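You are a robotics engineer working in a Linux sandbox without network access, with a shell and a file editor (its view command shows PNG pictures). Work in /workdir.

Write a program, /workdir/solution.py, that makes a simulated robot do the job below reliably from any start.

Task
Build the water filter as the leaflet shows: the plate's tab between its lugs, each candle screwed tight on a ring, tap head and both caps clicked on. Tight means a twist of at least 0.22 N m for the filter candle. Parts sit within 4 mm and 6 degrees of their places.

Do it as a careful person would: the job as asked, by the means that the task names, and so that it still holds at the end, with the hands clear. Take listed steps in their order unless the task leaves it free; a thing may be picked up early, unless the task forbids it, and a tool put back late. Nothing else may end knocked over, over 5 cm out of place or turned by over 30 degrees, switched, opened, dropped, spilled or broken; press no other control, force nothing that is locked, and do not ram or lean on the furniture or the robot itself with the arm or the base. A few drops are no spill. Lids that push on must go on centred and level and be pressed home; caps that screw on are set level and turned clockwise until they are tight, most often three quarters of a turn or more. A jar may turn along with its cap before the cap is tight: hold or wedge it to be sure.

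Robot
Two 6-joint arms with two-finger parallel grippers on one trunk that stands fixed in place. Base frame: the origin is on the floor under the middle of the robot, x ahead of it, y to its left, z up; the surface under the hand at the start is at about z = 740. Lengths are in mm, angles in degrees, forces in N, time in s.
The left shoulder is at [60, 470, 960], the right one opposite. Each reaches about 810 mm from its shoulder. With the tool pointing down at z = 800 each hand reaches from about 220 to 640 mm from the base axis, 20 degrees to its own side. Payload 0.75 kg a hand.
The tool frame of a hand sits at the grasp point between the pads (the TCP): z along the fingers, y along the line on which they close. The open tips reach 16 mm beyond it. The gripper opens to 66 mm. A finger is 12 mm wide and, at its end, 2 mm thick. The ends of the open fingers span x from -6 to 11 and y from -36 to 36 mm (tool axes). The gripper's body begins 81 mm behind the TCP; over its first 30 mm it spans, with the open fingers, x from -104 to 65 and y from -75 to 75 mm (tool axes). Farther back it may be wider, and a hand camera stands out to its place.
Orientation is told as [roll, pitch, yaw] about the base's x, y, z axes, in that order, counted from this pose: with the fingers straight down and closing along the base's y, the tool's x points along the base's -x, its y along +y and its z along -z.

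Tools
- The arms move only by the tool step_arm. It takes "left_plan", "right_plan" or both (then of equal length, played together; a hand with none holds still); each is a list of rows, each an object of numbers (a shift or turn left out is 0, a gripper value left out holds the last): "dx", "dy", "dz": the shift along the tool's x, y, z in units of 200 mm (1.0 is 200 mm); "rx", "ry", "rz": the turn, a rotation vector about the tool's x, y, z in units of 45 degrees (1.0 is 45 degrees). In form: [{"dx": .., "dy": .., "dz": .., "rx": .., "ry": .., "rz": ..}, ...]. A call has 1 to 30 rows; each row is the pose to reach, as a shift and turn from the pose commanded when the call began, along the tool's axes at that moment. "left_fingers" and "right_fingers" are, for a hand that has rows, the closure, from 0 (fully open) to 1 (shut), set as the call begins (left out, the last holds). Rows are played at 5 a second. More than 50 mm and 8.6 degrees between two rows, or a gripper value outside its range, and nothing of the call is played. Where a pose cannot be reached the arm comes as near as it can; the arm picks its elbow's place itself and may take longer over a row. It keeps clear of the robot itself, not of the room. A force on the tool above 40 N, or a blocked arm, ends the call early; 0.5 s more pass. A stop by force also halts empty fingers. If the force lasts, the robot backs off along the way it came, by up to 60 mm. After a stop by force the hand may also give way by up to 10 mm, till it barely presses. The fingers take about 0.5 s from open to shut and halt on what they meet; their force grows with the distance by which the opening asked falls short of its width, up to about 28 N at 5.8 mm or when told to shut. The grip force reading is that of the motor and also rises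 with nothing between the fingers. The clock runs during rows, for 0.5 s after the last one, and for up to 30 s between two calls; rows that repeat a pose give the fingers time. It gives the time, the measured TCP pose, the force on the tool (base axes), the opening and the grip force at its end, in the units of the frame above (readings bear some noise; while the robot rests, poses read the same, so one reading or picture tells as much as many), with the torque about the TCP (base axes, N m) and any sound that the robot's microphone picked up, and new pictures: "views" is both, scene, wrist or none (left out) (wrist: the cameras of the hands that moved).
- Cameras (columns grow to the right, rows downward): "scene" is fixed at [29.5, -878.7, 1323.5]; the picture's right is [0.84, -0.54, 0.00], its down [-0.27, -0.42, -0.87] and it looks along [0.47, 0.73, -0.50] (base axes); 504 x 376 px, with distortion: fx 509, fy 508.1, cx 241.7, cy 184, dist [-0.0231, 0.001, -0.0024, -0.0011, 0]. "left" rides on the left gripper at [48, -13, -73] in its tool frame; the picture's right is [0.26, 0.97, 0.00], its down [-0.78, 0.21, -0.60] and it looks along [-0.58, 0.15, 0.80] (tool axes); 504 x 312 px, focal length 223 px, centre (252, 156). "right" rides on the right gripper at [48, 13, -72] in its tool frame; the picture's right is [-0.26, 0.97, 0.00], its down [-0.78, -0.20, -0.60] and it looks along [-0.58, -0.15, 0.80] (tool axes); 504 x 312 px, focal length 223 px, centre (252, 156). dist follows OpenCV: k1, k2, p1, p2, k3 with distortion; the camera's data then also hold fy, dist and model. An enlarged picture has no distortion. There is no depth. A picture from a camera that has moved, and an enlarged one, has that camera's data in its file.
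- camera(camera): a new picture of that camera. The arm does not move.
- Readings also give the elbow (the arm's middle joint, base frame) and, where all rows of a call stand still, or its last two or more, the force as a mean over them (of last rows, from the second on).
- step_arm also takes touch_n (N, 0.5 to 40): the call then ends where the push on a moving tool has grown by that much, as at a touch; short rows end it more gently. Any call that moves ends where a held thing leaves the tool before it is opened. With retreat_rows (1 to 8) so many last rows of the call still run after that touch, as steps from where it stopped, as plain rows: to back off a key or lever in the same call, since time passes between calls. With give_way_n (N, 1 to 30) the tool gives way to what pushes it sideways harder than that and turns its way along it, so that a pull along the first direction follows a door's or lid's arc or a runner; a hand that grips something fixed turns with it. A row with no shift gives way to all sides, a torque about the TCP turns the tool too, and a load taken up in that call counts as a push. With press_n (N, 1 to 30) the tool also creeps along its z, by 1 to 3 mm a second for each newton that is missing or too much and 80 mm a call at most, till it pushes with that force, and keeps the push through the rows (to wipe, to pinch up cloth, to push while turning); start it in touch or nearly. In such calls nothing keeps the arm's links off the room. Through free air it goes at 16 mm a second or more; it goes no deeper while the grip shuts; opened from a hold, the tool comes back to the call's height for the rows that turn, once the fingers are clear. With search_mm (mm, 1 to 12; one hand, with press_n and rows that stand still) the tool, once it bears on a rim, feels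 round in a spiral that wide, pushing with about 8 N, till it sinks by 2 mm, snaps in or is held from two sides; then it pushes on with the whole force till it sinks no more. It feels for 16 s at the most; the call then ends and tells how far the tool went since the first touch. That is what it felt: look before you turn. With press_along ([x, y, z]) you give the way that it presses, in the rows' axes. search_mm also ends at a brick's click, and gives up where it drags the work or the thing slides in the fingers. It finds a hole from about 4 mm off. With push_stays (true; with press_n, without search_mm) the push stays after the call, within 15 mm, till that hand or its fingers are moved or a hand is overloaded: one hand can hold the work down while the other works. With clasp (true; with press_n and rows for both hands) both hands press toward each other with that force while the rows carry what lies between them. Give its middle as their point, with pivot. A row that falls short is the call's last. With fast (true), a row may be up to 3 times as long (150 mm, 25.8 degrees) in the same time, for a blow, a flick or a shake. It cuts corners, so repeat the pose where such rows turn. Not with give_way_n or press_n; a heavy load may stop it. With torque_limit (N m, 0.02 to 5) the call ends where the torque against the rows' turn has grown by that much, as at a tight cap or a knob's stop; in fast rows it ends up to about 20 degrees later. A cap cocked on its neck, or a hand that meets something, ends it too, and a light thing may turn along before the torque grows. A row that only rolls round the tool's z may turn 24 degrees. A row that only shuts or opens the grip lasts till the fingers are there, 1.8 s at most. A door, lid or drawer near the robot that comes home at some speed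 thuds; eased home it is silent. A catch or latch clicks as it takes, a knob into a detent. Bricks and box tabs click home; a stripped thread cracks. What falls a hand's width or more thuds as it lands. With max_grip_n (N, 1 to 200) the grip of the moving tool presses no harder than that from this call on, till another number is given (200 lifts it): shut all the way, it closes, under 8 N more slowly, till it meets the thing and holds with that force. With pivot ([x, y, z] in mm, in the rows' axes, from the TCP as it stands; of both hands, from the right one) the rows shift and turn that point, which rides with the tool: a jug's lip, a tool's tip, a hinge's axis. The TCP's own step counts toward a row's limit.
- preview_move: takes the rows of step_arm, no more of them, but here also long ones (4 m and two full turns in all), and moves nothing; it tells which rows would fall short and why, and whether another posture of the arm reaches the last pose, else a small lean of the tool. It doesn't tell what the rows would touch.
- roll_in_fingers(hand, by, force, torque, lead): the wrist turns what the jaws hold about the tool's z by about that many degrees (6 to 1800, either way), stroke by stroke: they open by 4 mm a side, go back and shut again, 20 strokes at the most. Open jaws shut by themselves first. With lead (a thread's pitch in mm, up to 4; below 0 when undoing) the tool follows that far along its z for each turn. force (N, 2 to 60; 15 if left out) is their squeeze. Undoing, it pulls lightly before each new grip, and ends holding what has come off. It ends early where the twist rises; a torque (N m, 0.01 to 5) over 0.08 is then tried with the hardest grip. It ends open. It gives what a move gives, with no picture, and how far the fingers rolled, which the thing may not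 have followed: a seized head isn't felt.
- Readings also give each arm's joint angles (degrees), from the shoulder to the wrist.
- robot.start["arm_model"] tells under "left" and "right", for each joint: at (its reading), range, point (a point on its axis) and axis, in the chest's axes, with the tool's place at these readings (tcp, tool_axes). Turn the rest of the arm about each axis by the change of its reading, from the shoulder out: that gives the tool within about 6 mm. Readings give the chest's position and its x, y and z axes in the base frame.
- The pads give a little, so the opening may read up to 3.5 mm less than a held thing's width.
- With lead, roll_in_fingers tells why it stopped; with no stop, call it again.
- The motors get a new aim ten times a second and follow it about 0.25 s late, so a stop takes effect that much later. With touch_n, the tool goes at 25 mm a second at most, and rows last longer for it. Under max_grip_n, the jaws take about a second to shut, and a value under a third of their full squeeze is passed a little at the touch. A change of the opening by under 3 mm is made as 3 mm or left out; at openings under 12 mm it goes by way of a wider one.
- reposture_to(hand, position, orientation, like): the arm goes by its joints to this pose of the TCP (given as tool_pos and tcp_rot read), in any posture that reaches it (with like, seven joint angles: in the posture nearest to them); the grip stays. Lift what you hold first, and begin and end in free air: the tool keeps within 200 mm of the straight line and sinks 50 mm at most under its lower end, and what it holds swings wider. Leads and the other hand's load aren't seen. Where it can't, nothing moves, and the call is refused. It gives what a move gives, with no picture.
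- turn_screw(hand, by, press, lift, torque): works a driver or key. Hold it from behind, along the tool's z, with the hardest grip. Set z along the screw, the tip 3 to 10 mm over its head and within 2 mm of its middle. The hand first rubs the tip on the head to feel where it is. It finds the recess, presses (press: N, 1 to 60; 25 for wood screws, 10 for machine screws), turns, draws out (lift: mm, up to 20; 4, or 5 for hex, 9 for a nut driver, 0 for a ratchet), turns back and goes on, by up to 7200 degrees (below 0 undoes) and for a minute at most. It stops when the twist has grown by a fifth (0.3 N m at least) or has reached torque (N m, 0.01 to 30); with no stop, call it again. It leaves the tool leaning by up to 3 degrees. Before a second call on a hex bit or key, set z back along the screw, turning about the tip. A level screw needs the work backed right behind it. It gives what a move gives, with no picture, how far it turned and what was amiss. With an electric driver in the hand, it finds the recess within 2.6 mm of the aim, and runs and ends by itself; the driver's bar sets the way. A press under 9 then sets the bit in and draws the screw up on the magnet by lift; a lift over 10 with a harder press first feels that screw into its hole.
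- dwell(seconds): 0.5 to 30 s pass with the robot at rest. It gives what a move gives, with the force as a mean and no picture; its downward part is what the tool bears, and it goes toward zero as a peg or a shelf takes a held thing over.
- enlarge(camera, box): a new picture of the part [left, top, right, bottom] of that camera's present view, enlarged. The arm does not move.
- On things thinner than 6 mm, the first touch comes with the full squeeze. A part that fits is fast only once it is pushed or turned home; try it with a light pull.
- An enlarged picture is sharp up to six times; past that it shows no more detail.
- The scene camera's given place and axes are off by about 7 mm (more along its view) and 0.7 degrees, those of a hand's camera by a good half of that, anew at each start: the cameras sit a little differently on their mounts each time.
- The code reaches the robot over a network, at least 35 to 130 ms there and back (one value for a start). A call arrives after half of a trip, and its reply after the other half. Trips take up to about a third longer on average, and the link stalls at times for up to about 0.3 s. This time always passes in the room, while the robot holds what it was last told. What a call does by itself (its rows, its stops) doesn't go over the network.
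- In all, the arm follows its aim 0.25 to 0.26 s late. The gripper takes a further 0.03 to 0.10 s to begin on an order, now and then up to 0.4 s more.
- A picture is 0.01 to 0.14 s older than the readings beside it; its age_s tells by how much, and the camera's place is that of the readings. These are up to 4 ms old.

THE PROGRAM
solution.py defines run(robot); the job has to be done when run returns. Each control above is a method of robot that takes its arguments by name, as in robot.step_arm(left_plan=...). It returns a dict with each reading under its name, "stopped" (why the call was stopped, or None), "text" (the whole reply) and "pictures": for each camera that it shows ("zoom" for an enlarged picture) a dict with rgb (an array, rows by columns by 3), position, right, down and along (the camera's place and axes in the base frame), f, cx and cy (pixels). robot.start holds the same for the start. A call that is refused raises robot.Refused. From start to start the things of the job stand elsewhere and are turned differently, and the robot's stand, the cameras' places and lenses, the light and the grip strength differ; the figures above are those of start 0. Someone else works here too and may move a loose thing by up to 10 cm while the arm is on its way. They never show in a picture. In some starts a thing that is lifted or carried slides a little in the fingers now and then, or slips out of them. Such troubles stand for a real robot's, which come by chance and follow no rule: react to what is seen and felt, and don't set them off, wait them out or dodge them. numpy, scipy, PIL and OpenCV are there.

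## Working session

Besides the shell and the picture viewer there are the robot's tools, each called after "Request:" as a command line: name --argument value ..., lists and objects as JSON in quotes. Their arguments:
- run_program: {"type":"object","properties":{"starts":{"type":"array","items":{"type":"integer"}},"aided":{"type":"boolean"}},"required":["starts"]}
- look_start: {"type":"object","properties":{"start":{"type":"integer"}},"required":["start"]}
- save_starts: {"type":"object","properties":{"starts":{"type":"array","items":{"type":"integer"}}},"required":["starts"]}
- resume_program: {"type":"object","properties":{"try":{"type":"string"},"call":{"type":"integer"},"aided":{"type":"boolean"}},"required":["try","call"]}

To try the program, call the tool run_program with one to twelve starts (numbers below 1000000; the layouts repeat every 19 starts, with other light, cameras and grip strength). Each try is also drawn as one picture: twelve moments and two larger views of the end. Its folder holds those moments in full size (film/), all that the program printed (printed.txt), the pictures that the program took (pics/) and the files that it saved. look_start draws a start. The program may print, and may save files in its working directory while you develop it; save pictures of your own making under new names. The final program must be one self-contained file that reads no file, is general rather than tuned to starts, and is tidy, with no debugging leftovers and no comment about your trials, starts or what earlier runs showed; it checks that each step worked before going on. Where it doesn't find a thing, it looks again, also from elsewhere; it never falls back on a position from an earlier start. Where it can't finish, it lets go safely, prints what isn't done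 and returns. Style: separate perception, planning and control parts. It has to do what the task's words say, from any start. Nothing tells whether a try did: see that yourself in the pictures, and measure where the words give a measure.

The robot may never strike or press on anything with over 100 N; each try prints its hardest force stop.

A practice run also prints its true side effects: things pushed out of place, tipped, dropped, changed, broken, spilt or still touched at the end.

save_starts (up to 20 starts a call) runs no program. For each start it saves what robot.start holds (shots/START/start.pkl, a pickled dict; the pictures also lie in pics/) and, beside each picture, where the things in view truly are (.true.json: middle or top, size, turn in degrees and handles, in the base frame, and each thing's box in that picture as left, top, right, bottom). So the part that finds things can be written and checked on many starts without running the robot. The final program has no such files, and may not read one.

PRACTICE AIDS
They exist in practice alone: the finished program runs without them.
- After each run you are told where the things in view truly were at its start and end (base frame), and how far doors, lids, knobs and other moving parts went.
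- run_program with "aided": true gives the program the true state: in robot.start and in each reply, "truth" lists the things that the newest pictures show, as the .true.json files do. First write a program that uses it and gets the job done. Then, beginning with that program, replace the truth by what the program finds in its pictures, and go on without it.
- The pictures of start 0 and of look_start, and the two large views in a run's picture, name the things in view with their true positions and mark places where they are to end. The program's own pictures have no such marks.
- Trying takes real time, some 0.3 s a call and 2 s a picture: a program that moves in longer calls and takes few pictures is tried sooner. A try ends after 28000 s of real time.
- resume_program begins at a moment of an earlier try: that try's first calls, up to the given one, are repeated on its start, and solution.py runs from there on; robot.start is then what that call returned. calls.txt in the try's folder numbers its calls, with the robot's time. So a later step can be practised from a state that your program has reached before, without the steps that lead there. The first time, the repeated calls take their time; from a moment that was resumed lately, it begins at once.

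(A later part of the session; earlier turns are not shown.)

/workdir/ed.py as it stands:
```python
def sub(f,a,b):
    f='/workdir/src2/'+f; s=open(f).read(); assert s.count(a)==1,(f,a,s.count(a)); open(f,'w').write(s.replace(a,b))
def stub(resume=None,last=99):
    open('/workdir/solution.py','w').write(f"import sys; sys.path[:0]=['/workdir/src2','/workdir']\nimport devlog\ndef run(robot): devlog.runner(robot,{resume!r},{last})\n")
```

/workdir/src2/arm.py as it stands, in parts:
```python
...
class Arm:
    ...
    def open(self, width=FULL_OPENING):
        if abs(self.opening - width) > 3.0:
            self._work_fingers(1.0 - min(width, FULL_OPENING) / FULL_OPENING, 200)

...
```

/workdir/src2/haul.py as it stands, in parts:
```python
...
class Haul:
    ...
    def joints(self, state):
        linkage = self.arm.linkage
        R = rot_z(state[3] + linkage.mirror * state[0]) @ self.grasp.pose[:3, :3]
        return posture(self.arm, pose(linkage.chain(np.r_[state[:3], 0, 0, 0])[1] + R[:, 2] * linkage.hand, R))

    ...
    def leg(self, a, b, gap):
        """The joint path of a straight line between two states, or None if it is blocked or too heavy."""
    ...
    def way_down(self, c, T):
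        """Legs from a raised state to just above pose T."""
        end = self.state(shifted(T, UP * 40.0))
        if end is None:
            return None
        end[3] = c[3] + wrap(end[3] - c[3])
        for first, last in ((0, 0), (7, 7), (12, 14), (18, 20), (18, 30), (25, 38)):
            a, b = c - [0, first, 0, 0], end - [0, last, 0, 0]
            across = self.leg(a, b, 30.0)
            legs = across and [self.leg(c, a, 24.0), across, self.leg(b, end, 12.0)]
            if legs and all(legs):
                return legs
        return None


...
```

```bash
cd /workdir; python3 - <<'EOF'
from ed import *
sub('haul.py','''        for first, last in ((0, 0), (7, 7), (12, 14), (18, 20), (18, 30), (25, 38)):
            a, b = c - [0, first, 0, 0], end - [0, last, 0, 0]
            across = self.leg(a, b, 30.0)
            legs = across and [self.leg(c, a, 24.0), across, self.leg(b, end, 12.0)]
            if legs and all(legs):
                return legs
        return None
''','''        rises = [([0, -first, 0, 0], [0, -last, 0, 0]) for first, last in ((0, 0), (7, 7), (12, 14), (18, 20), (18, 30), (25, 38))]
        detours = np.random.default_rng(0).uniform([[0, -35, -10, -60], [0, -45, -10, -60]], [0, 0, 35, 60], (60, 2, 4))
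        for first, last in [*rises, *detours]:
            a, b = c + first, end + last
            across = self.joints(a) is not None and self.joints(b) is not None and self.leg(a, b, 30.0)
            legs = across and [self.leg(c, a, 24.0), across, self.leg(b, end - [0, 4, 0, 0], 16.0), self.leg(end - [0, 4, 0, 0], end, 12.0)]
            if legs and all(legs):
                return legs
        return None
''')
EOF
(python3 t_seed.py 0 1 2 3 4 5 6 7 8 9 > /tmp/h1.txt 2>&1 &  python3 t_seed.py 10 11 12 13 14 15 16 17 18 > /tmp/h2.txt 2>&1; wait); cat /tmp/h1.txt /tmp/h2.txt
```

```text
0 lost [] span 596 | right ('wall', 90, 0) drag 90 to [-130. -640.] 1s OK
1 lost ['candle'] span 656 | right ('wall', -90, -30) drag 90 to [-100. -630.] 1s OK
2 lost [] span 799 | left ('wall', 90, -30) drag 100 to [-130.  -30.] 1s | right ('wall', -90, -30) drag 0 to [-120. -630.] 1s OK
3 lost [] span 697 | right ('wall', -90, -30) drag 110 to [  20. -640.] 1s OK
4 lost [] span 693 | right ('wall', 90, 52) drag 110 to [-130. -600.] 2s OK
5 lost [] span 670 | right ('wall', -90, -30) drag 110 to [ -80. -620.] 1s OK
6 lost [] span 672 | right ('wall', -90, 52) drag 60 to [  20. -630.] 3s OK
7 lost [] span 759 | left ('wall', -90, 52) drag 100 to [-120.  -20.] 1s | right ('wall', -90, -30) drag 0 to [-130. -600.] 2s OK
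8 lost [] span 640 | right ('wall', -90, -30) drag 110 to [ -30. -620.] 1s OK
9 lost [] span 683 | right ('wall', -90, -30) drag 90 to [ -60. -640.] 1s OK
10 lost [] span 801 | left ('wall', 90, -30) drag 110 to [-120.  -20.] 1s | right ('wall', 90, 52) drag 0 to [-120. -630.] 2s OK
11 lost [] span 671 | right ('wall', -90, -30) drag 90 to [ -50. -610.] 2s OK
12 lost [] span 691 | right ('wall', 90, 52) drag 90 to [-110. -620.] 2s OK
13 lost [] span 600 | right ('wall', -90, 0) drag 110 to [ -60. -640.] 1s OK
14 lost [] span 629 | right ('wall', -90, -30) drag 110 to [ -40. -630.] 1s OK
15 lost [] span 758 | left ('wall', -90, 15) drag 90 to [-120.  -20.] 3s | right ('wall', -90, -30) drag 0 to [ -80. -630.] 2s OK
16 lost [] span 755 | left ('wall', 90, -30) drag 110 to [-130.  -20.] 1s | right ('wall', -90, -30) drag 0 to [ -40. -620.] 2s OK
17 lost [] span 682 | right ('wall', -90, -30) drag 90 to [ -40. -640.] 1s OK
18 lost [] span 728 | right ('wall', 90, 52) drag 100 to [ -30. -630.] 1s OK
```

Request:
run_program --starts '[2,7,6,14,15,10]' --aided true

```text
start 2: the program ran to its end; ended at 1534 s after 838 calls; force stops 0; side effects: none; picture: runs/037_start2/film.png
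truly, at the start (base frame, mm): filter tank middle [585.0, 96.0, 848.0], turned -89.0 degrees; candle plate middle [620.0, 302.0, 780.0], turned -89.0 degrees; sealing ring middle [502.0, -21.0, 762.0], turned -89.0 degrees; sealing ring middle [503.0, -91.0, 762.0], turned -89.0 degrees; sealing ring middle [505.0, -161.0, 762.0], turned -89.0 degrees; filter barrel middle [678.0, -117.0, 819.0], turned 40.0 degrees; filter lid middle [475.0, 521.0, 765.0], turned 71.0 degrees; strainer cup middle [659.0, 490.0, 773.0], turned -22.0 degrees; filter candle middle [699.0, -288.0, 776.0], turned -162.0 degrees; filter candle middle [587.0, -274.0, 803.0], turned -89.0 degrees; filter candle middle [493.0, -277.0, 803.0], turned -89.0 degrees; dust cap middle [435.0, 277.0, 760.0], turned -89.0 degrees; tap head middle [442.0, 187.0, 766.0], turned -89.0 degrees; vent cap middle [459.0, -68.0, 761.0], turned 30.0 degrees; black work board middle [554.0, 95.0, 754.0], turned -89.0 degrees
truly, at the end (base frame, mm): filter tank middle [436.0, -499.0, 837.0], turned -179.0 degrees; candle plate middle [438.0, -530.0, 944.0], turned -179.0 degrees; sealing ring middle [478.0, -515.0, 935.0], turned -121.0 degrees; filter barrel middle [678.0, -117.0, 819.0], turned 40.0 degrees; filter lid middle [475.0, 521.0, 765.0], turned 71.0 degrees; strainer cup middle [659.0, 490.0, 773.0], turned -22.0 degrees; filter candle middle [758.0, -619.0, 764.0], turned -82.0 degrees; filter candle middle [439.0, -585.0, 989.0], turned -141.0 degrees; filter candle middle [398.0, -517.0, 989.0], turned -126.0 degrees; dust cap middle [435.0, 277.0, 760.0], turned -89.0 degrees; tap head middle [434.0, -410.0, 868.0], turned 116.0 degrees; vent cap middle [438.0, -539.0, 971.0],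 turned 15.0 degrees
While placing the tank: the tank is askew between the fingers.
While placing the tank: the tank has moved.
While fitting the candle: no arm can take the candle where it is.
While fitting the candle: no arm can take the candle where it is.
While fitting the candle: no arm can take the candle where it is.
While fitting the candle: no arm can take the candle where it is.
While fitting the candle: no arm can take the candle where it is.
While fitting the candle: no arm can take the candle where it is.
While fitting the candle: no arm can take the candle where it is.
While fitting the candle: no ar

start 7: the program ran to its end; ended at 2035 s after 933 calls; force stops 0; side effects: none; picture: runs/037_start7/film.png
truly, at the start (base frame, mm): filter tank middle [587.0, 35.0, 848.0], turned -88.0 degrees; candle plate middle [618.0, 241.0, 780.0], turned -88.0 degrees; sealing ring middle [505.0, -84.0, 762.0], turned -88.0 degrees; sealing ring middle [508.0, -154.0, 762.0], turned -88.0 degrees; sealing ring middle [511.0, -224.0, 762.0], turned -88.0 degrees; filter barrel middle [644.0, -178.0, 819.0], turned -88.0 degrees; filter lid middle [462.0, 360.0, 766.0], turned -88.0 degrees; strainer cup middle [681.0, 495.0, 765.0], turned -177.0 degrees; filter candle middle [692.0, -305.0, 776.0], turned 57.0 degrees; filter candle middle [595.0, -335.0, 803.0], turned -88.0 degrees; filter candle middle [500.0, -339.0, 803.0], turned -88.0 degrees; dust cap middle [458.0, 204.0, 760.0], turned 118.0 degrees; tap head middle [442.0, 124.0, 766.0], turned -88.0 degrees; vent cap middle [457.0, -122.0, 761.0], turned 86.0 degrees; black work board middle [555.0, 33.0, 754.0], turned -88.0 degrees
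truly, at the end (base frame, mm): filter tank middle [469.0, -529.0, 837.0], turned 149.0 degrees; candle plate middle [618.0, 241.0, 780.0], turned -88.0 degrees; sealing ring middle [505.0, -85.0, 762.0], turned -82.0 degrees; sealing ring middle [508.0, -154.0, 762.0], turned -88.0 degrees; sealing ring middle [511.0, -224.0, 762.0], turned -88.0 degrees; filter barrel middle [644.0, -178.0, 819.0], turned -88.0 degrees; filter lid middle [462.0, 360.0, 766.0], turned -88.0 degrees; strainer cup middle [681.0, 495.0, 765.0], turned -177.0 degrees; filter candle middle [712.0, -318.0, 776.0], turned -33.0 degrees; filter candle middle [595.0, -335.0, 803.0], turned -88.0 degrees; filter candle middle [500.0, -339.0, 803.0], turned -88.0 degrees; dust cap middle [457.0, 220.0, 760.0], turned 120.0 degrees; tap head middle [461.0, 178.0, 766.0], turned 36.0 degrees; vent cap middle [457.0, -122.0, 761.0], turned 86.0 degrees
While placing the tank: the tank is not where it was.
While fitting the tap head: the tap head is not where it was.
While fitting the tap head: the tap head is not to be found.
While fitting the tap head: the tap head is not to be found.
While fitting the tap head: the tap head is not to be found.
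While fitting the tap head: the tap head is not to be found.
While fitting the tap head: the tap head is not to be found.
While fitting the tap head: the tap head is not to be found.
While fitting the tap head: the tap head is not to be found.
END 4

start 6: the program ran to its end; ended at 2783 s after 1811 calls; force stops 5, the hardest at 40 N; side effects: none; picture: runs/037_start6/film.png
truly, at the start (base frame, mm): filter tank middle [511.0, 59.0, 848.0], turned 87.0 degrees; candle plate middle [531.0, 260.0, 780.0], turned -93.0 degrees; sealing ring middle [390.0, -54.0, 762.0], turned -93.0 degrees; sealing ring middle [387.0, -124.0, 762.0], turned -93.0 degrees; sealing ring middle [384.0, -194.0, 762.0], turned -93.0 degrees; filter barrel middle [520.0, -160.0, 819.0], turned -93.0 degrees; filter lid middle [386.0, 392.0, 766.0], turned -93.0 degrees; strainer cup middle [528.0, 423.0, 773.0], turned -175.0 degrees; filter candle middle [553.0, -317.0, 803.0], turned -93.0 degrees; filter candle middle [465.0, -303.0, 776.0], turned -45.0 degrees; filter candle middle [363.0, -308.0, 803.0], turned -93.0 degrees; dust cap middle [344.0, 249.0, 760.0], turned -93.0 degrees; tap head middle [345.0, 158.0, 766.0], turned -93.0 degrees; vent cap middle [348.0, -73.0, 761.0], turned -92.0 degrees; black work board middle [450.0, 58.0, 754.0], turned -93.0 degrees
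truly, at the end (base frame, mm): filter tank middle [453.0, -545.0, 836.0], turned 165.0 degrees; candle plate middle [445.0, -573.0, 944.0], turned 166.0 degrees; filter barrel middle [441.0, -581.0, 1000.0], turned -174.0 degrees; filter lid middle [441.0, -580.0, 1074.0], turned 148.0 degrees; strainer cup middle [442.0, -580.0, 1082.0], turned 56.0 degrees; filter candle middle [432.0, -627.0, 989.0], turned -140.0 degrees; filter candle middle [487.0, -570.0, 989.0], turned -105.0 degrees; filter candle middle [410.0, -550.0, 989.0], turned -144.0 degrees; dust cap middle [442.0, -580.0, 1101.0], turned 176.0 degrees; tap head middle [475.0, -459.0, 868.0], turned 109.0 degrees
While placing the tank: the tank is askew between the fingers.
While placing the tank: the tank is askew between the fingers.
While placing the tank: the tank is stuck.
While fitting the tap head: the right arm stopped: stopped in row 2 (right hand): the force on the tool passed its limit at 40 N (the readings are from after the stop); the commanded pose is now the measured one.
While fitting the tap head: the filter has moved.
While fitting the barrel: the barrel does not go into its place.
While fitting the barrel: the right arm has no free way.
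While fitting the barrel: the barrel does not

start 14: the program ran to its end; ended at 1698 s after 720 calls; force stops 6, the hardest at 40 N; side effects: none; picture: runs/037_start14/film.png
truly, at the start (base frame, mm): filter tank middle [464.0, -23.0, 848.0], turned -89.0 degrees; candle plate middle [501.0, 182.0, 780.0], turned -89.0 degrees; sealing ring middle [378.0, -139.0, 762.0], turned -89.0 degrees; sealing ring middle [379.0, -209.0, 762.0], turned -89.0 degrees; sealing ring middle [380.0, -279.0, 762.0], turned -89.0 degrees; filter barrel middle [507.0, -258.0, 819.0], turned 0.0 degrees; filter lid middle [369.0, 413.0, 764.0], turned -70.0 degrees; strainer cup middle [585.0, 420.0, 767.0], turned -110.0 degrees; filter candle middle [556.0, -392.0, 803.0], turned -89.0 degrees; filter candle middle [461.0, -393.0, 803.0], turned -89.0 degrees; filter candle middle [366.0, -394.0, 803.0], turned -89.0 degrees; dust cap middle [316.0, 178.0, 760.0], turned 0.0 degrees; tap head middle [321.0, 71.0, 766.0], turned -89.0 degrees; vent cap middle [324.0, -186.0, 761.0], turned 75.0 degrees; black work board middle [432.0, -23.0, 754.0], turned -89.0 degrees
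truly, at the end (base frame, mm): filter tank middle [464.0, -23.0, 848.0], turned -89.0 degrees; candle plate middle [501.0, 182.0, 780.0], turned -89.0 degrees; sealing ring middle [378.0, -139.0, 762.0], turned -89.0 degrees; sealing ring middle [379.0, -209.0, 762.0], turned -89.0 degrees; sealing ring middle [380.0, -279.0, 762.0], turned -89.0 degrees; filter barrel middle [507.0, -258.0, 819.0], turned 0.0 degrees; filter lid middle [369.0, 413.0, 764.0], turned -70.0 degrees; strainer cup middle [585.0, 420.0, 767.0], turned -110.0 degrees; filter candle middle [556.0, -392.0, 803.0], turned -89.0 degrees; filter candle middle [461.0, -393.0, 803.0], turned -89.0 degrees; filter candle middle [366.0, -394.0, 803.0], turned -89.0 degrees; dust cap middle [316.0, 178.0, 760.0], turned 0.0 degrees; tap head middle [321.0, 71.0, 766.0], turned -89.0 degrees; vent cap middle [324.0, -186.0, 761.0], turned 75.0 degrees
While finding the parts: the left arm stopped: stopped in row 4 (left hand): the force on the tool passed its limit at 40 N (the readings are from after the stop); the commanded pose is now the measured one.
While finding the parts: the left arm stopped: stopped in row 3 (left hand): the force on the tool passed its limit at 40 N (the readings are from after the stop); the commanded pose is now the measured one.
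While finding the parts: the left arm stopped: stopped in row 4 (left hand): the force on the tool passed its limit at 40 N (the readings are from after the stop); the commanded pose i

start 15: the program ran to its end; ended at 1658 s after 865 calls; force stops 0; side effects: wfilter tank is still touched; picture: runs/037_start15/film.png
truly, at the start (base frame, mm): filter tank middle [522.0, 98.0, 848.0], turned -87.0 degrees; candle plate middle [552.0, 305.0, 780.0], turned -87.0 degrees; sealing ring middle [441.0, -21.0, 762.0], turned -87.0 degrees; sealing ring middle [444.0, -91.0, 762.0], turned -87.0 degrees; sealing ring middle [447.0, -161.0, 762.0], turned -87.0 degrees; filter barrel middle [632.0, -133.0, 819.0], turned -91.0 degrees; filter lid middle [396.0, 423.0, 766.0], turned -87.0 degrees; strainer cup middle [600.0, 490.0, 773.0], turned 101.0 degrees; filter candle middle [627.0, -268.0, 803.0], turned -87.0 degrees; filter candle middle [532.0, -272.0, 803.0], turned -87.0 degrees; filter candle middle [437.0, -276.0, 803.0], turned -87.0 degrees; dust cap middle [384.0, 282.0, 760.0], turned 26.0 degrees; tap head middle [376.0, 187.0, 766.0], turned -87.0 degrees; vent cap middle [373.0, -59.0, 761.0], turned -87.0 degrees; black work board middle [491.0, 97.0, 754.0], turned -87.0 degrees
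truly, at the end (base frame, mm): filter tank middle [266.0, 123.0, 842.0], turned -118.0 degrees; candle plate middle [553.0, 305.0, 780.0], turned -87.0 degrees; sealing ring middle [441.0, -21.0, 762.0], turned -87.0 degrees; sealing ring middle [444.0, -91.0, 762.0], turned -87.0 degrees; sealing ring middle [447.0, -161.0, 762.0], turned -87.0 degrees; filter barrel middle [632.0, -133.0, 819.0], turned -91.0 degrees; filter lid middle [396.0, 423.0, 766.0], turned -87.0 degrees; strainer cup middle [600.0, 490.0, 773.0], turned 101.0 degrees; filter candle middle [627.0, -268.0, 803.0], turned -87.0 degrees; filter candle middle [533.0, -272.0, 803.0], turned -87.0 degrees; filter candle middle [438.0, -276.0, 803.0], turned -87.0 degrees; dust cap middle [385.0, 282.0, 760.0], turned 26.0 degrees; tap head middle [374.0, 185.0, 767.0], turned -95.0 degrees; vent cap middle [373.0, -59.0, 761.0], turned -87.0 degrees
While placing the tank: the tank is not between the fingers.
While placing the tank: the tank is not to be found.
While placing the tank: the tank is not to be found.
While placing the tank: the tank is not to be found.
While placing the tank: the tank is not to be found.
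While placing the tank: the tank is not to be found.
While placing the tank: the tank is not to be found.
While placing the tank: the tank is not to be found.
END 3

start 10: the program ran to its end; ended at 2805 s after 1582 calls; force stops 8, the hardest at 47 N; side effects: none; picture: runs/037_start10/film.png
truly, at the start (base frame, mm): filter tank middle [594.0, 90.0, 848.0], turned -90.0 degrees; candle plate middle [633.0, 295.0, 780.0], turned -90.0 degrees; sealing ring middle [508.0, -25.0, 762.0], turned -90.0 degrees; sealing ring middle [508.0, -95.0, 762.0], turned -90.0 degrees; sealing ring middle [509.0, -165.0, 762.0], turned -90.0 degrees; filter barrel middle [656.0, -135.0, 819.0], turned 158.0 degrees; filter lid middle [465.0, 507.0, 766.0], turned 163.0 degrees; strainer cup middle [685.0, 507.0, 773.0], turned 39.0 degrees; filter candle middle [684.0, -280.0, 803.0], turned -90.0 degrees; filter candle middle [596.0, -296.0, 776.0], turned 76.0 degrees; filter candle middle [494.0, -280.0, 803.0], turned -90.0 degrees; dust cap middle [447.0, 274.0, 760.0], turned -90.0 degrees; tap head middle [452.0, 184.0, 766.0], turned -90.0 degrees; vent cap middle [438.0, -61.0, 761.0], turned -90.0 degrees; black work board middle [563.0, 90.0, 754.0], turned -90.0 degrees
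truly, at the end (base frame, mm): filter tank middle [460.0, -669.0, 855.0], turned -9.0 degrees; candle plate middle [446.0, -533.0, 830.0], turned -11.0 degrees; sealing ring middle [486.0, -546.0, 824.0], turned 23.0 degrees; filter barrel middle [443.0, -429.0, 820.0], turned -7.0 degrees; filter lid middle [465.0, 507.0, 766.0], turned 163.0 degrees; strainer cup middle [685.0, 507.0, 773.0], turned 39.0 degrees; filter candle middle [421.0, -497.0, 774.0], turned 13.0 degrees; filter candle middle [422.0, -480.0, 852.0], turned -17.0 degrees; filter candle middle [490.0, -493.0, 813.0], turned -18.0 degrees; dust cap middle [447.0, 274.0, 760.0], turned -90.0 degrees; tap head middle [514.0, -641.0, 929.0], turned -7.0 degrees
While fitting the candle: the candle is not where it was.
While fitting the barrel: the barrel does not show in its place.
While fitting the barrel: the right arm stopped: stopped in row 16 (right hand): the force on the tool passed its limit at 47 N (the readings are from after the stop); the commanded pose is now the measured one.
While fitting the barrel: the right arm stopped: stopped in row 8 (right hand): the force on the tool passed its limit at 40 N (the readings are from after the stop); the commanded pose is now the measured one.
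While fitting the barrel: the right arm stopped: stopp
```

```bash
cd /workdir; cat > lg.sh <<'EOF'
#!/bin/bash
# lg.sh RUN from to [full]
awk "/== step $2 /,/== step $3 /" /workdir/runs/$1/log.txt | if [ -z "$4" ]; then grep -v '^  m[0-9]\|^     roll\|^    g z\|tab_score'; else cat; fi | sed "s/['\"]//g" | cut -c1-${W:-140}
EOF
chmod +x lg.sh; grep -h feel_empty runs/037*/log.txt | tr '\n' ' '; echo; for s in 2 7 6 15 10; do echo "--- $s"; ./lg.sh 037_start$s 3 4 | grep -v 'lean.*true' | head -24; done
```

```text
 < feel_empty_grip 0.0 0s  < feel_empty_grip 0.0 0s  < feel_empty_grip 0.0 0s  < feel_empty_grip 0.0 0s  < feel_empty_grip 0.0 0s  < feel_empty_grip 0.0 0s  < feel_empty_grip 0.0 0s  < feel_empty_grip 0.0 0s  < feel_empty_grip 0.0 0s  < feel_empty_grip 0.0 0s  < feel_empty_grip 0.0 0s  < feel_empty_grip 0.0 0s 
--- 2
== step 3 placing the tank call 137 t 55.0
   board [556.3 98.2 752.0 lean 0.0 yaw 1.6] [554.0 95.0 752.0 lean 0.0 yaw 1.0]
 > review (tank, [624.1 101.3 752.1 lean 0.0 yaw -178.3])
 < next_haul (left, (wall, 90, -30), [523.7 108.0 752.2 lean 0.0 yaw -178.3], [426.9 74.5 752.0 lean 0.0 yaw -150.0]) 1s
 > take_hold (left, tank, (wall, 90, -30), [623.5 101.0 752.2 lean 0.0 yaw -178.3], call, 141)
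 < take_hold (open, 2.3) 0s
 > review (tank, [426.9 74.5 752.0 lean 0.0 yaw -150.0])
 < next_haul (right, (wall, 90, 52), [418.6 76.7 752.5 lean 0.1 yaw -154.1], [443.9 -535.2 740.0 lean 0.0 yaw 90.0]) 1s
 > take_hold (right, tank, (wall, 90, 52), [418.6 76.7 752.5 lean 0.1 yaw -154.1], call, 166)
While placing the tank: the tank is askew between the fingers.
 > review (tank, [419.8 76.3 752.6 lean 0.1 yaw -154.0])
 < next_haul (right, (wall, 90, 52), [409.8 74.1 753.2 lean 0.1 yaw -152.2], [443.9 -535.2 740.0 lean 0.0 yaw 90.0]) 2s
 > take_hold (right, tank, (wall, 90, 52), [409.8 74.1 753.2 lean 0.1 yaw -152.2], call, 182)
While placing the tank: the tank has moved.
 > review (tank, [418.8 77.5 751.4 lean 0.9 yaw -152.2])
 < next_haul (right, (wall, -90, -30), [409.8 74.5 753.4 lean 0.0 yaw -148.3], [443.9 -535.2 740.0 lean 0.0 yaw 90.0]) 1s
 > take_hold (right, tank, (wall, -90, -30), [409.8 74.5 753.4 lean 0.0 yaw -148.3], call, 193)
 < take_hold (open, 3.6) 0s
 > review (tank, [443.9 -535.2 740.0 lean 0.0 yaw 90.0])
== step 4 fitting the tap head call 228 t 65.0
--- 7
== step 3 placing the tank call 135 t 54.0
   board [556.9 28.0 752.0 lean 0.0 yaw 1.9] [555.0 33.0 752.0 lean 0.0 yaw 2.0]
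 > review (tank, [625.1 27.9 752.2 lean 0.1 yaw -178.1])
 < next_haul (left, (wall, -90, 52), [525.9 35.5 752.1 lean 0.0 yaw -178.0], [437.6 4.0 752.0 lean 0.0 yaw 120.0]) 1s
 > take_hold (left, tank, (wall, -90, 52), [625.7 28.5 752.1 lean 0.0 yaw -178.0], call, 138)
 < take_hold (open, 4.6) 1s
 > review (tank, [437.6 4.0 752.0 lean 0.0 yaw 120.0])
While placing the tank: the tank is not where it was.
 < identify (tank, True, 1, [497.6 8.0 752.0 lean 0.0 yaw 112.0], [486.0 24.2 763.2 lean 7.1 yaw 116.9]) 1s
 > review (tank, [486.0 24.2 763.2 lean 7.1 yaw 116.9])
 < next_haul (right, (wall, 90, -30), [485.6 24.2 763.0 lean 7.1 yaw 116.8], [446.9 -576.0 740.0 lean 0.0 yaw 60.0]) 2s
 > take_hold (right, tank, (wall, 90, -30), [485.6 24.2 763.0 lean 7.1 yaw 116.8], call, 180)
 < take_hold (open, 4.2) 1s
 > review (tank, [446.9 -576.0 740.0 lean 0.0 yaw 60.0])
== step 4 fitting the tap head call 215 t 63.0
--- 6
== step 3 placing the tank call 139 t 54.0
   board [446.5 63.5 752.0 lean 0.0 yaw -2.1] [450.0 58.0 752.0 lean 0.0 yaw -3.0]
 > review (tank, [466.2 66.6 751.7 lean 0.0 yaw -1.9])
 < next_haul (right, (wall, -90, 52), [427.1 58.7 752.1 lean 0.0 yaw -2.0], [444.5 -536.8 740.0 lean 0.0 yaw -120.0]) 2s
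 > take_hold (right, tank, (wall, -90, 52), [466.2 67.0 752.1 lean 0.0 yaw -2.0], call, 143)
While placing the tank: the tank is askew between the fingers.
 > review (tank, [466.5 67.1 752.0 lean 0.1 yaw -2.2])
 < next_haul (right, (wall, -90, 52), [466.6 31.7 752.0 lean 0.1 yaw -5.6], [444.5 -536.8 740.0 lean 0.0 yaw -120.0]) 3s
 > take_hold (right, tank, (wall, -90, 52), [468.7 51.6 752.0 lean 0.1 yaw -5.6], call, 162)
While placing the tank: the tank is askew between the fingers.
 > review (tank, [469.0 51.9 752.0 lean 0.1 yaw -5.5])
 < next_haul (left, (wall, 90, 0), [425.6 81.5 752.1 lean 0.1 yaw -4.5], [325.8 47.9 752.0 lean 0.0 yaw 30.0]) 10s
 > take_hold (left, tank, (wall, 90, 0), [468.8 39.8 752.1 lean 0.1 yaw -4.5], call, 181)
 < take_hold (open, 2.1) 1s
While placing the tank: the tank is stuck.
 > put_away left
 > set_down (left, [315.8 48.3 752.0 lean 0.0 yaw 0.0])
 < lower 0.2 0s
 > review (tank, [315.7 45.0 752.0 lean 0.0 yaw -0.1])
 < next_haul (right, (wall, 90, -30), [312.7 43.9 752.1 lean 0.0 yaw -2.4], [433.0 -576.4 740.0 lean 0.0 yaw 90.0]) 2s
 > take_hold (right, tank, (wall, 90, -30), [312.7 43.9 752.1 lean 0.0 yaw -2.4], call, 220)
 < take_hold (open, 3.6) 1s
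 > review (tank, [433.0 -576.4 740.0 lean 0.0 yaw 90.0])
== step 4 fitting the tap head call 255 t 78.0
--- 15
== step 3 placing the tank call 137 t 58.0
   board [493.5 97.7 752.0 lean 0.0 yaw 2.7] [491.0 97.0 752.0 lean 0.0 yaw 3.0]
 > review (tank, [562.6 101.1 752.1 lean 0.0 yaw -177.8])
 < next_haul (left, (wall, -90, 15), [462.6 108.4 752.1 lean 0.0 yaw -177.6], [483.0 107.2 752.0 lean 0.0 yaw 180.0]) 1s
 > take_hold (left, tank, (wall, -90, 15), [562.4 101.5 752.1 lean 0.0 yaw -177.6], call, 141)
 < take_hold (open, 2.7) 0s
 > review (tank, [483.0 107.2 752.0 lean 0.0 yaw 180.0])
 < next_haul (left, (wall, -90, 0), [455.2 107.3 752.0 lean 0.1 yaw -176.9], [483.0 107.2 752.0 lean 0.0 yaw 180.0]) 3s
 > take_hold (left, tank, (wall, -90, 0), [485.1 109.4 752.0 lean 0.1 yaw -176.9], call, 166)
 < take_hold (open, 2.3) 0s
 > review (tank, [483.0 107.2 752.0 lean 0.0 yaw 180.0])
 < next_haul (left, (wall, -90, 0), [478.6 129.1 752.2 lean 0.1 yaw -176.8], [374.5 72.0 752.0 lean 0.0 yaw 120.0]) 3s
 > take_hold (left, tank, (wall, -90, 0), [488.6 111.8 752.2 lean 0.1 yaw -176.8], call, 194)
 < take_hold (open, 1.6) 0s
 > review (tank, [374.5 72.0 752.0 lean 0.0 yaw 120.0])
 < next_haul (left, (wall, -90, 0), [374.1 79.5 752.2 lean 0.1 yaw 116.4], [374.5 72.0 752.0 lean 0.0 yaw 120.0]) 8s
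 > take_hold (left, tank, (wall, -90, 0), [374.1 79.5 752.2 lean 0.1 yaw 116.4], call, 219)
 < take_hold (open, 1.6) 1s
While placing the tank: the tank is not between the fingers.
 < identify (tank, False, 1, [395.0 75.3 752.0 lean 0.0 yaw 112.0], [374.9 79.1 752.6 lean 0.1 yaw 116.5]) 2s
 < identify (tank, False, 1, [483.0 -36.7 752.0 lean 0.0 yaw -176.0], [374.9 79.1 752.6 lean 0.1 yaw 116.5]) 2s
 < identify (tank, False, 1, [390.0 74.0 752.0 lean 0.0 yaw 112.0], [374.9 79.1 752.6 lean 0.1 yaw 116.5]) 1s
 < identify (tank, False, 1, [398.0 426.0 752.0 lean 0.0 yaw 0.0], [374.9 79.1 752.6 lean 0.1 yaw 116.5]) 2s
While placing the tank: the tank is not to be found.
--- 10
== step 3 placing the tank call 230 t 123.0
   board [557.3 -60.6 752.0 lean 0.0 yaw 0.2] [563.0 90.0 752.0 lean 0.0 yaw 0.0]
 > review (tank, [625.6 86.0 752.2 lean 0.0 yaw -179.7])
 < next_haul (left, (wall, 90, -30), [525.5 93.5 752.0 lean 0.0 yaw -179.8], [426.9 58.9 752.0 lean 0.0 yaw -150.0]) 1s
 > take_hold (left, tank, (wall, 90, -30), [625.2 86.5 752.0 lean 0.0 yaw -179.8], call, 233)
 < take_hold (open, 2.6) 0s
 > review (tank, [426.9 58.9 752.0 lean 0.0 yaw -150.0])
 < next_haul (right, (wall, -90, -30), [423.8 62.4 752.3 lean 0.1 yaw -153.1], [429.4 -661.1 740.0 lean 0.0 yaw 90.0]) 1s
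 > take_hold (right, tank, (wall, -90, -30), [423.8 62.4 752.3 lean 0.1 yaw -153.1], call, 257)
 < take_hold (open, 3.7) 1s
 > review (tank, [429.4 -661.1 740.0 lean 0.0 yaw 90.0])
== step 4 fitting the tap head call 297 t 130.0
```

```bash
cd /workdir; python3 - <<'EOF'
import re
t=open('runs/037_start15/replies.txt').read().split('\n#')
for r in t:
    n=int(re.match(r'#?(\d+)',r).group(1))
    if 219<=n<=240:
        L=r.split('\n'); g=lambda k:next((l.split(':',1)[1] for l in L if l.startswith('left_'+k)),'')
        print(L[0][:70],g('tool_pos'),g('tcp_rot'),g('contact_force'),g('grip_width'),[l[:150] for l in L if 'stopped' in l or 'heard' in l])
EOF
cat runs/037_start15/calls.txt | sed -n '228,232p' | cut -c1-100; ls runs/037_start15/film
```

```text
220 step_arm {'left_plan': 11}  [415.9, 147.8, 1043.2]  [-4.7, 2.6, -30.0]  [-17.1, 13.6, -8.3]  65.9 []
222 step_arm {'left_plan': 6}  [418.3, 145.8, 964.6]  [-5.1, 2.4, -28.7]  [2.9, -2.3, 5.8]  65.9 []
223 step_arm {'left_plan': 2}  [418.4, 146.7, 963.5]  [-4.9, 2.4, -28.7]  [9.4, -8.1, -1.2]  65.9 []
224 step_arm {'left_plan': 2}  [416.2, 146.5, 961.6]  [-5.1, 2.5, -28.7]  [18.2, -15.2, 4.0]  65.9 []
226 step_arm {'left_plan': 2, 'left_fingers': 0.4545454545454546, 'max  [416.4, 146.3, 962.3]  [-5.2, 2.3, -28.7]  [18.3, -14.8, 3.0]  35.9 []
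227 step_arm {'left_plan': 9}  [417.5, 146.9, 913.4]  [-4.6, 2.3, -28.0]  [3.1, -2.9, 5.9]  35.9 []
228 step_arm {'left_plan': 2, 'left_fingers': 1.0, 'max_grip_n': 200}  [417.0, 147.6, 911.7]  [-4.8, 2.5, -27.0]  [4.5, -4.2, 8.9]  1.6 []
229 step_arm {'left_plan': 2}  [416.9, 147.6, 911.7]  [-4.7, 2.5, -27.0]  [-12.5, 10.4, -2.0]  1.6 []
230 step_arm {'left_plan': 6}  [424.6, 137.9, 989.4]  [-4.9, 1.1, -29.4]  [-10.5, 8.7, -5.3]  0.0 ['stopped in row 6 (left hand): the held thing left the tool; the commanded pose is now the measured one']
231 step_arm {'left_plan': 2, 'left_fingers': 0.4545454545454546, 'max  [425.5, 137.4, 989.7]  [-5.0, 0.8, -29.4]  [9.2, -7.2, 5.1]  35.9 []
232 step_arm {'left_plan': 6}  [423.6, 139.5, 1035.6]  [-5.3, -0.6, -29.9]  [-1.0, 0.3, -7.9]  35.9 []
233 step_arm {'left_plan': 2, 'left_fingers': 0.0, 'max_grip_n': 200}  [423.6, 139.3, 1036.7]  [-5.4, -0.8, -29.9]  [8.4, -7.0, -1.7]  65.9 []
234 reposture_to {'hand': 'left', 'position': [422.73313932030385, 139  [423.5, 139.3, 1037.0]  [-5.4, -0.8, -29.9]  [-3.6, 3.7, -4.0]  65.9 []
235 step_arm {'left_plan': 4}  [396.4, 118.4, 1014.4]  [-5.0, 1.8, -40.1]  [2.8, -1.2, 6.1]  65.9 []
237 step_arm {'left_plan': 12}  [302.0, 205.2, 1012.5]  [-5.0, 1.8, -38.7]  [12.5, -11.1, 3.7]  65.9 []
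239 step_arm {'left_plan': 7}  [223.7, 138.0, 1011.2]  [-4.8, 2.1, -55.1]  [-6.1, 13.4, -5.4]  65.9 []
228 513.5 s step_arm
229 514.5 s step_arm
230 516.8 s step_arm
231 518.2 s step_arm
232 520.0 s step_arm
00_0s.png
01_52s.png
02_95s.png
03_157s.png
04_256s.png
05_373s.png
06_571s.png
07_753s.png
08_937s.png
09_1161s.png
10_1364s.png
11_1658s.png
```

View /workdir/runs/037_start15/film.png

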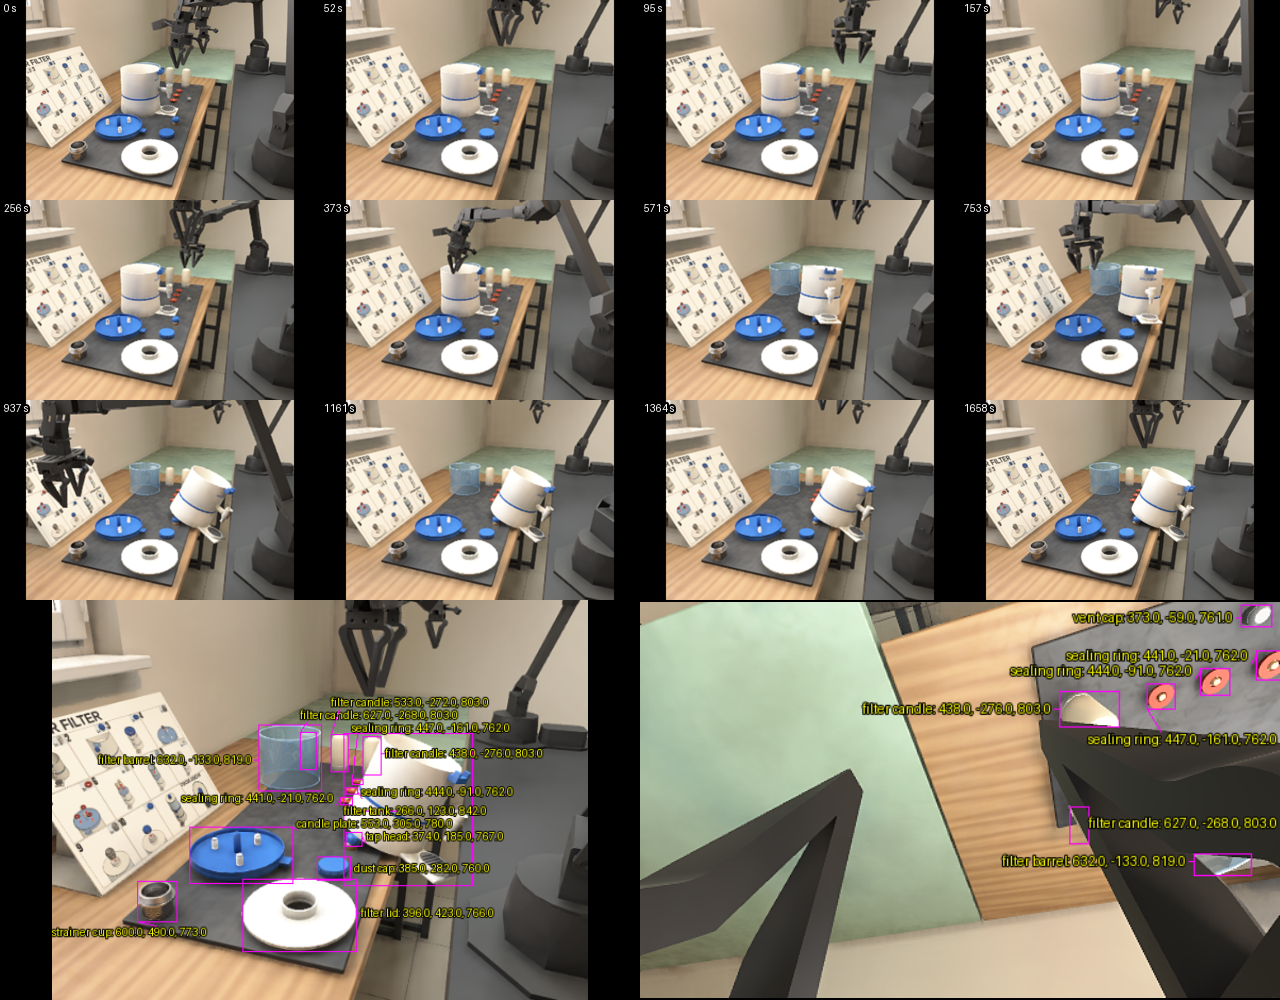

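```bash
cd /workdir; ./lg.sh 037_start10 13 14 1 | grep -v '^    g z' | head -34; echo; ./lg.sh 037_start6 13 14 1 | grep -v '^    g z' | head -30
```

```text
== step 13 fitting the barrel call 956 t 206.0
 > review (barrel, [651.2 -139.2 752.2 lean 0.1 yaw -1.7])
  m246 barrel 0.69/0.78 d [-0.4 -0.3  0.1  0.  -0.  -0. ] 0.1s
  m247 barrel 0.67/0.78 d [ 0.1  0.1  0.1  0.  -0.   2.8] 0.1s
 < next_transfer (right, 13.2, (wall, -90, 35), True) 0s
 > take_hold (right, barrel, (wall, -90, 35), [650.8 -139.6 752.1 lean 0.1 yaw -1.8], call, 959)
  m248 barrel 0.77/0.69 d [ 1.   0.7 -0.1  0.3 -0.1  0. ] 0.1s
  m249 barrel 0.72/0.50 d [ 0.5  0.9 -0.3  0.1 -0.1 -0.1] 0.1s
 < take_hold (open, 1.0) 1s
  m250 hand barrel 0.59/0.27 d [-0.1  1.6 -0.   0.4  0.3  0.4] 0.1s
  m251 hand barrel 0.29/0.26 d [-1.6  1.1 -0.5  0.3  0.4 -0.3] 0.1s
  m252 hand barrel 0.26/0.27 d [-1.4  0.8 -1.3 -0.   0.  -0.6] 0.4s
  m253 hand barrel 0.47/0.07 d [ 1.2 -0.  -0.5  0.1 -0.2  0.3] 0.1s
 < lower 9.4 0s
  m254 hand barrel 0.57/0.08 d [-2.9  1.5 -0.7  0.6  1.3 -0.1] 0.1s
 < lower 8.0 0s
  m255 hand barrel 0.41/0.08 d [-0.7 -0.7  0.2 -0.3  0.4  0.2] 0.0s
 < lower 7.4 0s
  m256 hand barrel 0.34/0.09 d [-4.9  0.8 -0.4  0.3  2.2 -0.1] 0.1s
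 < lower 8.5 0s
  m257 hand barrel 0.37/0.07 d [-1.4 -0.1  0.1 -0.   0.7  0.1] 0.1s
 < lower 7.9 0s
  m258 hand barrel 0.39/0.07 d [-2.  -0.7  0.4 -0.3  1.2  0.3] 0.1s
 < lower 7.1 0s
  m259 hand barrel 0.34/0.07 d [-0.7 -1.   0.  -0.5  0.2 -0. ] 0.1s
 < lower 5.5 0s
  m260 hand barrel 0.32/0.07 d [-3.4 -0.  -0.1 -0.   1.4 -0.1] 0.0s
 < lower 7.9 0s
  m261 hand barrel 0.35/0.08 d [-2.7 -0.8  0.3 -0.4  1.2 -0. ] 0.1s
 < lower 7.6 0s
  m262 hand barrel 0.41/0.06 d [-3.1  1.  -1.   0.4  1.3 -0.1] 0.1s
 < lower 8.4 0s
  m263 hand barrel 0.37/0.07 d [-2.4  0.2  0.1  0.   1.2  0.1] 0.1s
 < lower 9.1 0s

== step 13 fitting the barrel call 926 t 160.0
 > review (barrel, [516.3 -154.1 752.4 lean 0.0 yaw 2.8])
  m213 barrel 0.76/0.85 d [ 0.1  0.2  0.2  0.1 -0.  -0. ] 0.1s
  m214 barrel 0.74/0.84 d [-0.1 -0.   0.2  0.   0.   2.5] 0.0s
 < next_transfer (right, 3.2, (wall, 90, 0), True) 1s
 > take_hold (right, barrel, (wall, 90, 0), [516.4 -154.0 752.3 lean 0.1 yaw 2.7], call, 929)
  m215 barrel 0.83/0.50 d [-0.1 -0.2  0.4 -0.  -0.2  0.2] 0.0s
  m216 barrel 0.79/0.36 d [ 0.3  0.5  0.2 -0.1 -0.1  0.3] 0.1s
 < take_hold (open, 0.8) 1s
  m217 hand barrel 0.70/0.35 d [ 3.2 -3.8 -0.9 -1.5 -0.9 -0.9] 0.1s
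  m218 hand barrel 0.44/0.27 d [-2.3  5.8 -2.9  1.4  1.1  1.2] 0.1s
  m219 plate 0.50/0.23 d [-0.2  0.1 -0.3  0.   0.  -0. ] 0.1s
 < tab_score 0.00 0s
 < tab_score 0.02 0s
 < tab_score 0.06 0s
  m220 hand barrel 0.49/0.13 d [ 0.8 -6.2 -1.6 -2.2 -0.4 -0.5] 0.1s
 < lower 7.8 0s
  m221 hand barrel 0.45/0.13 d [ 0.2 -7.6  0.7 -3.5 -0.2 -0.1] 0.1s
 < lower 12.8 0s
  m222 hand barrel 0.52/0.14 d [  1.1 -10.2  -1.1  -2.3  -0.5  -2.1] 0.1s
 < lower 12.9 0s
  m223 hand barrel 0.48/0.12 d [-1.2 -6.8 -1.  -3.2  0.6 -0. ] 0.1s
 < lower 13.3 0s
  m224 hand barrel 0.49/0.12 d [-0.4 -7.3 -0.7 -3.4  0.2 -0.1] 0.1s
 < lower 12.7 0s
  m225 hand barrel 0.49/0.14 d [  1.8 -10.4  -1.1  -2.3  -0.7  -2.1] 0.1s
 < lower 13.1 0s
  m226 hand barrel 0.49/0.14 d [  0.6 -11.5  -1.4  -2.9  -0.2  -2.1] 0.1s
 < lower 13.4 0s
  m227 hand barrel 0.55/0.15 d [  0.6 -11.8  -2.   -2.8  -0.2  -2.3] 0.1s
```

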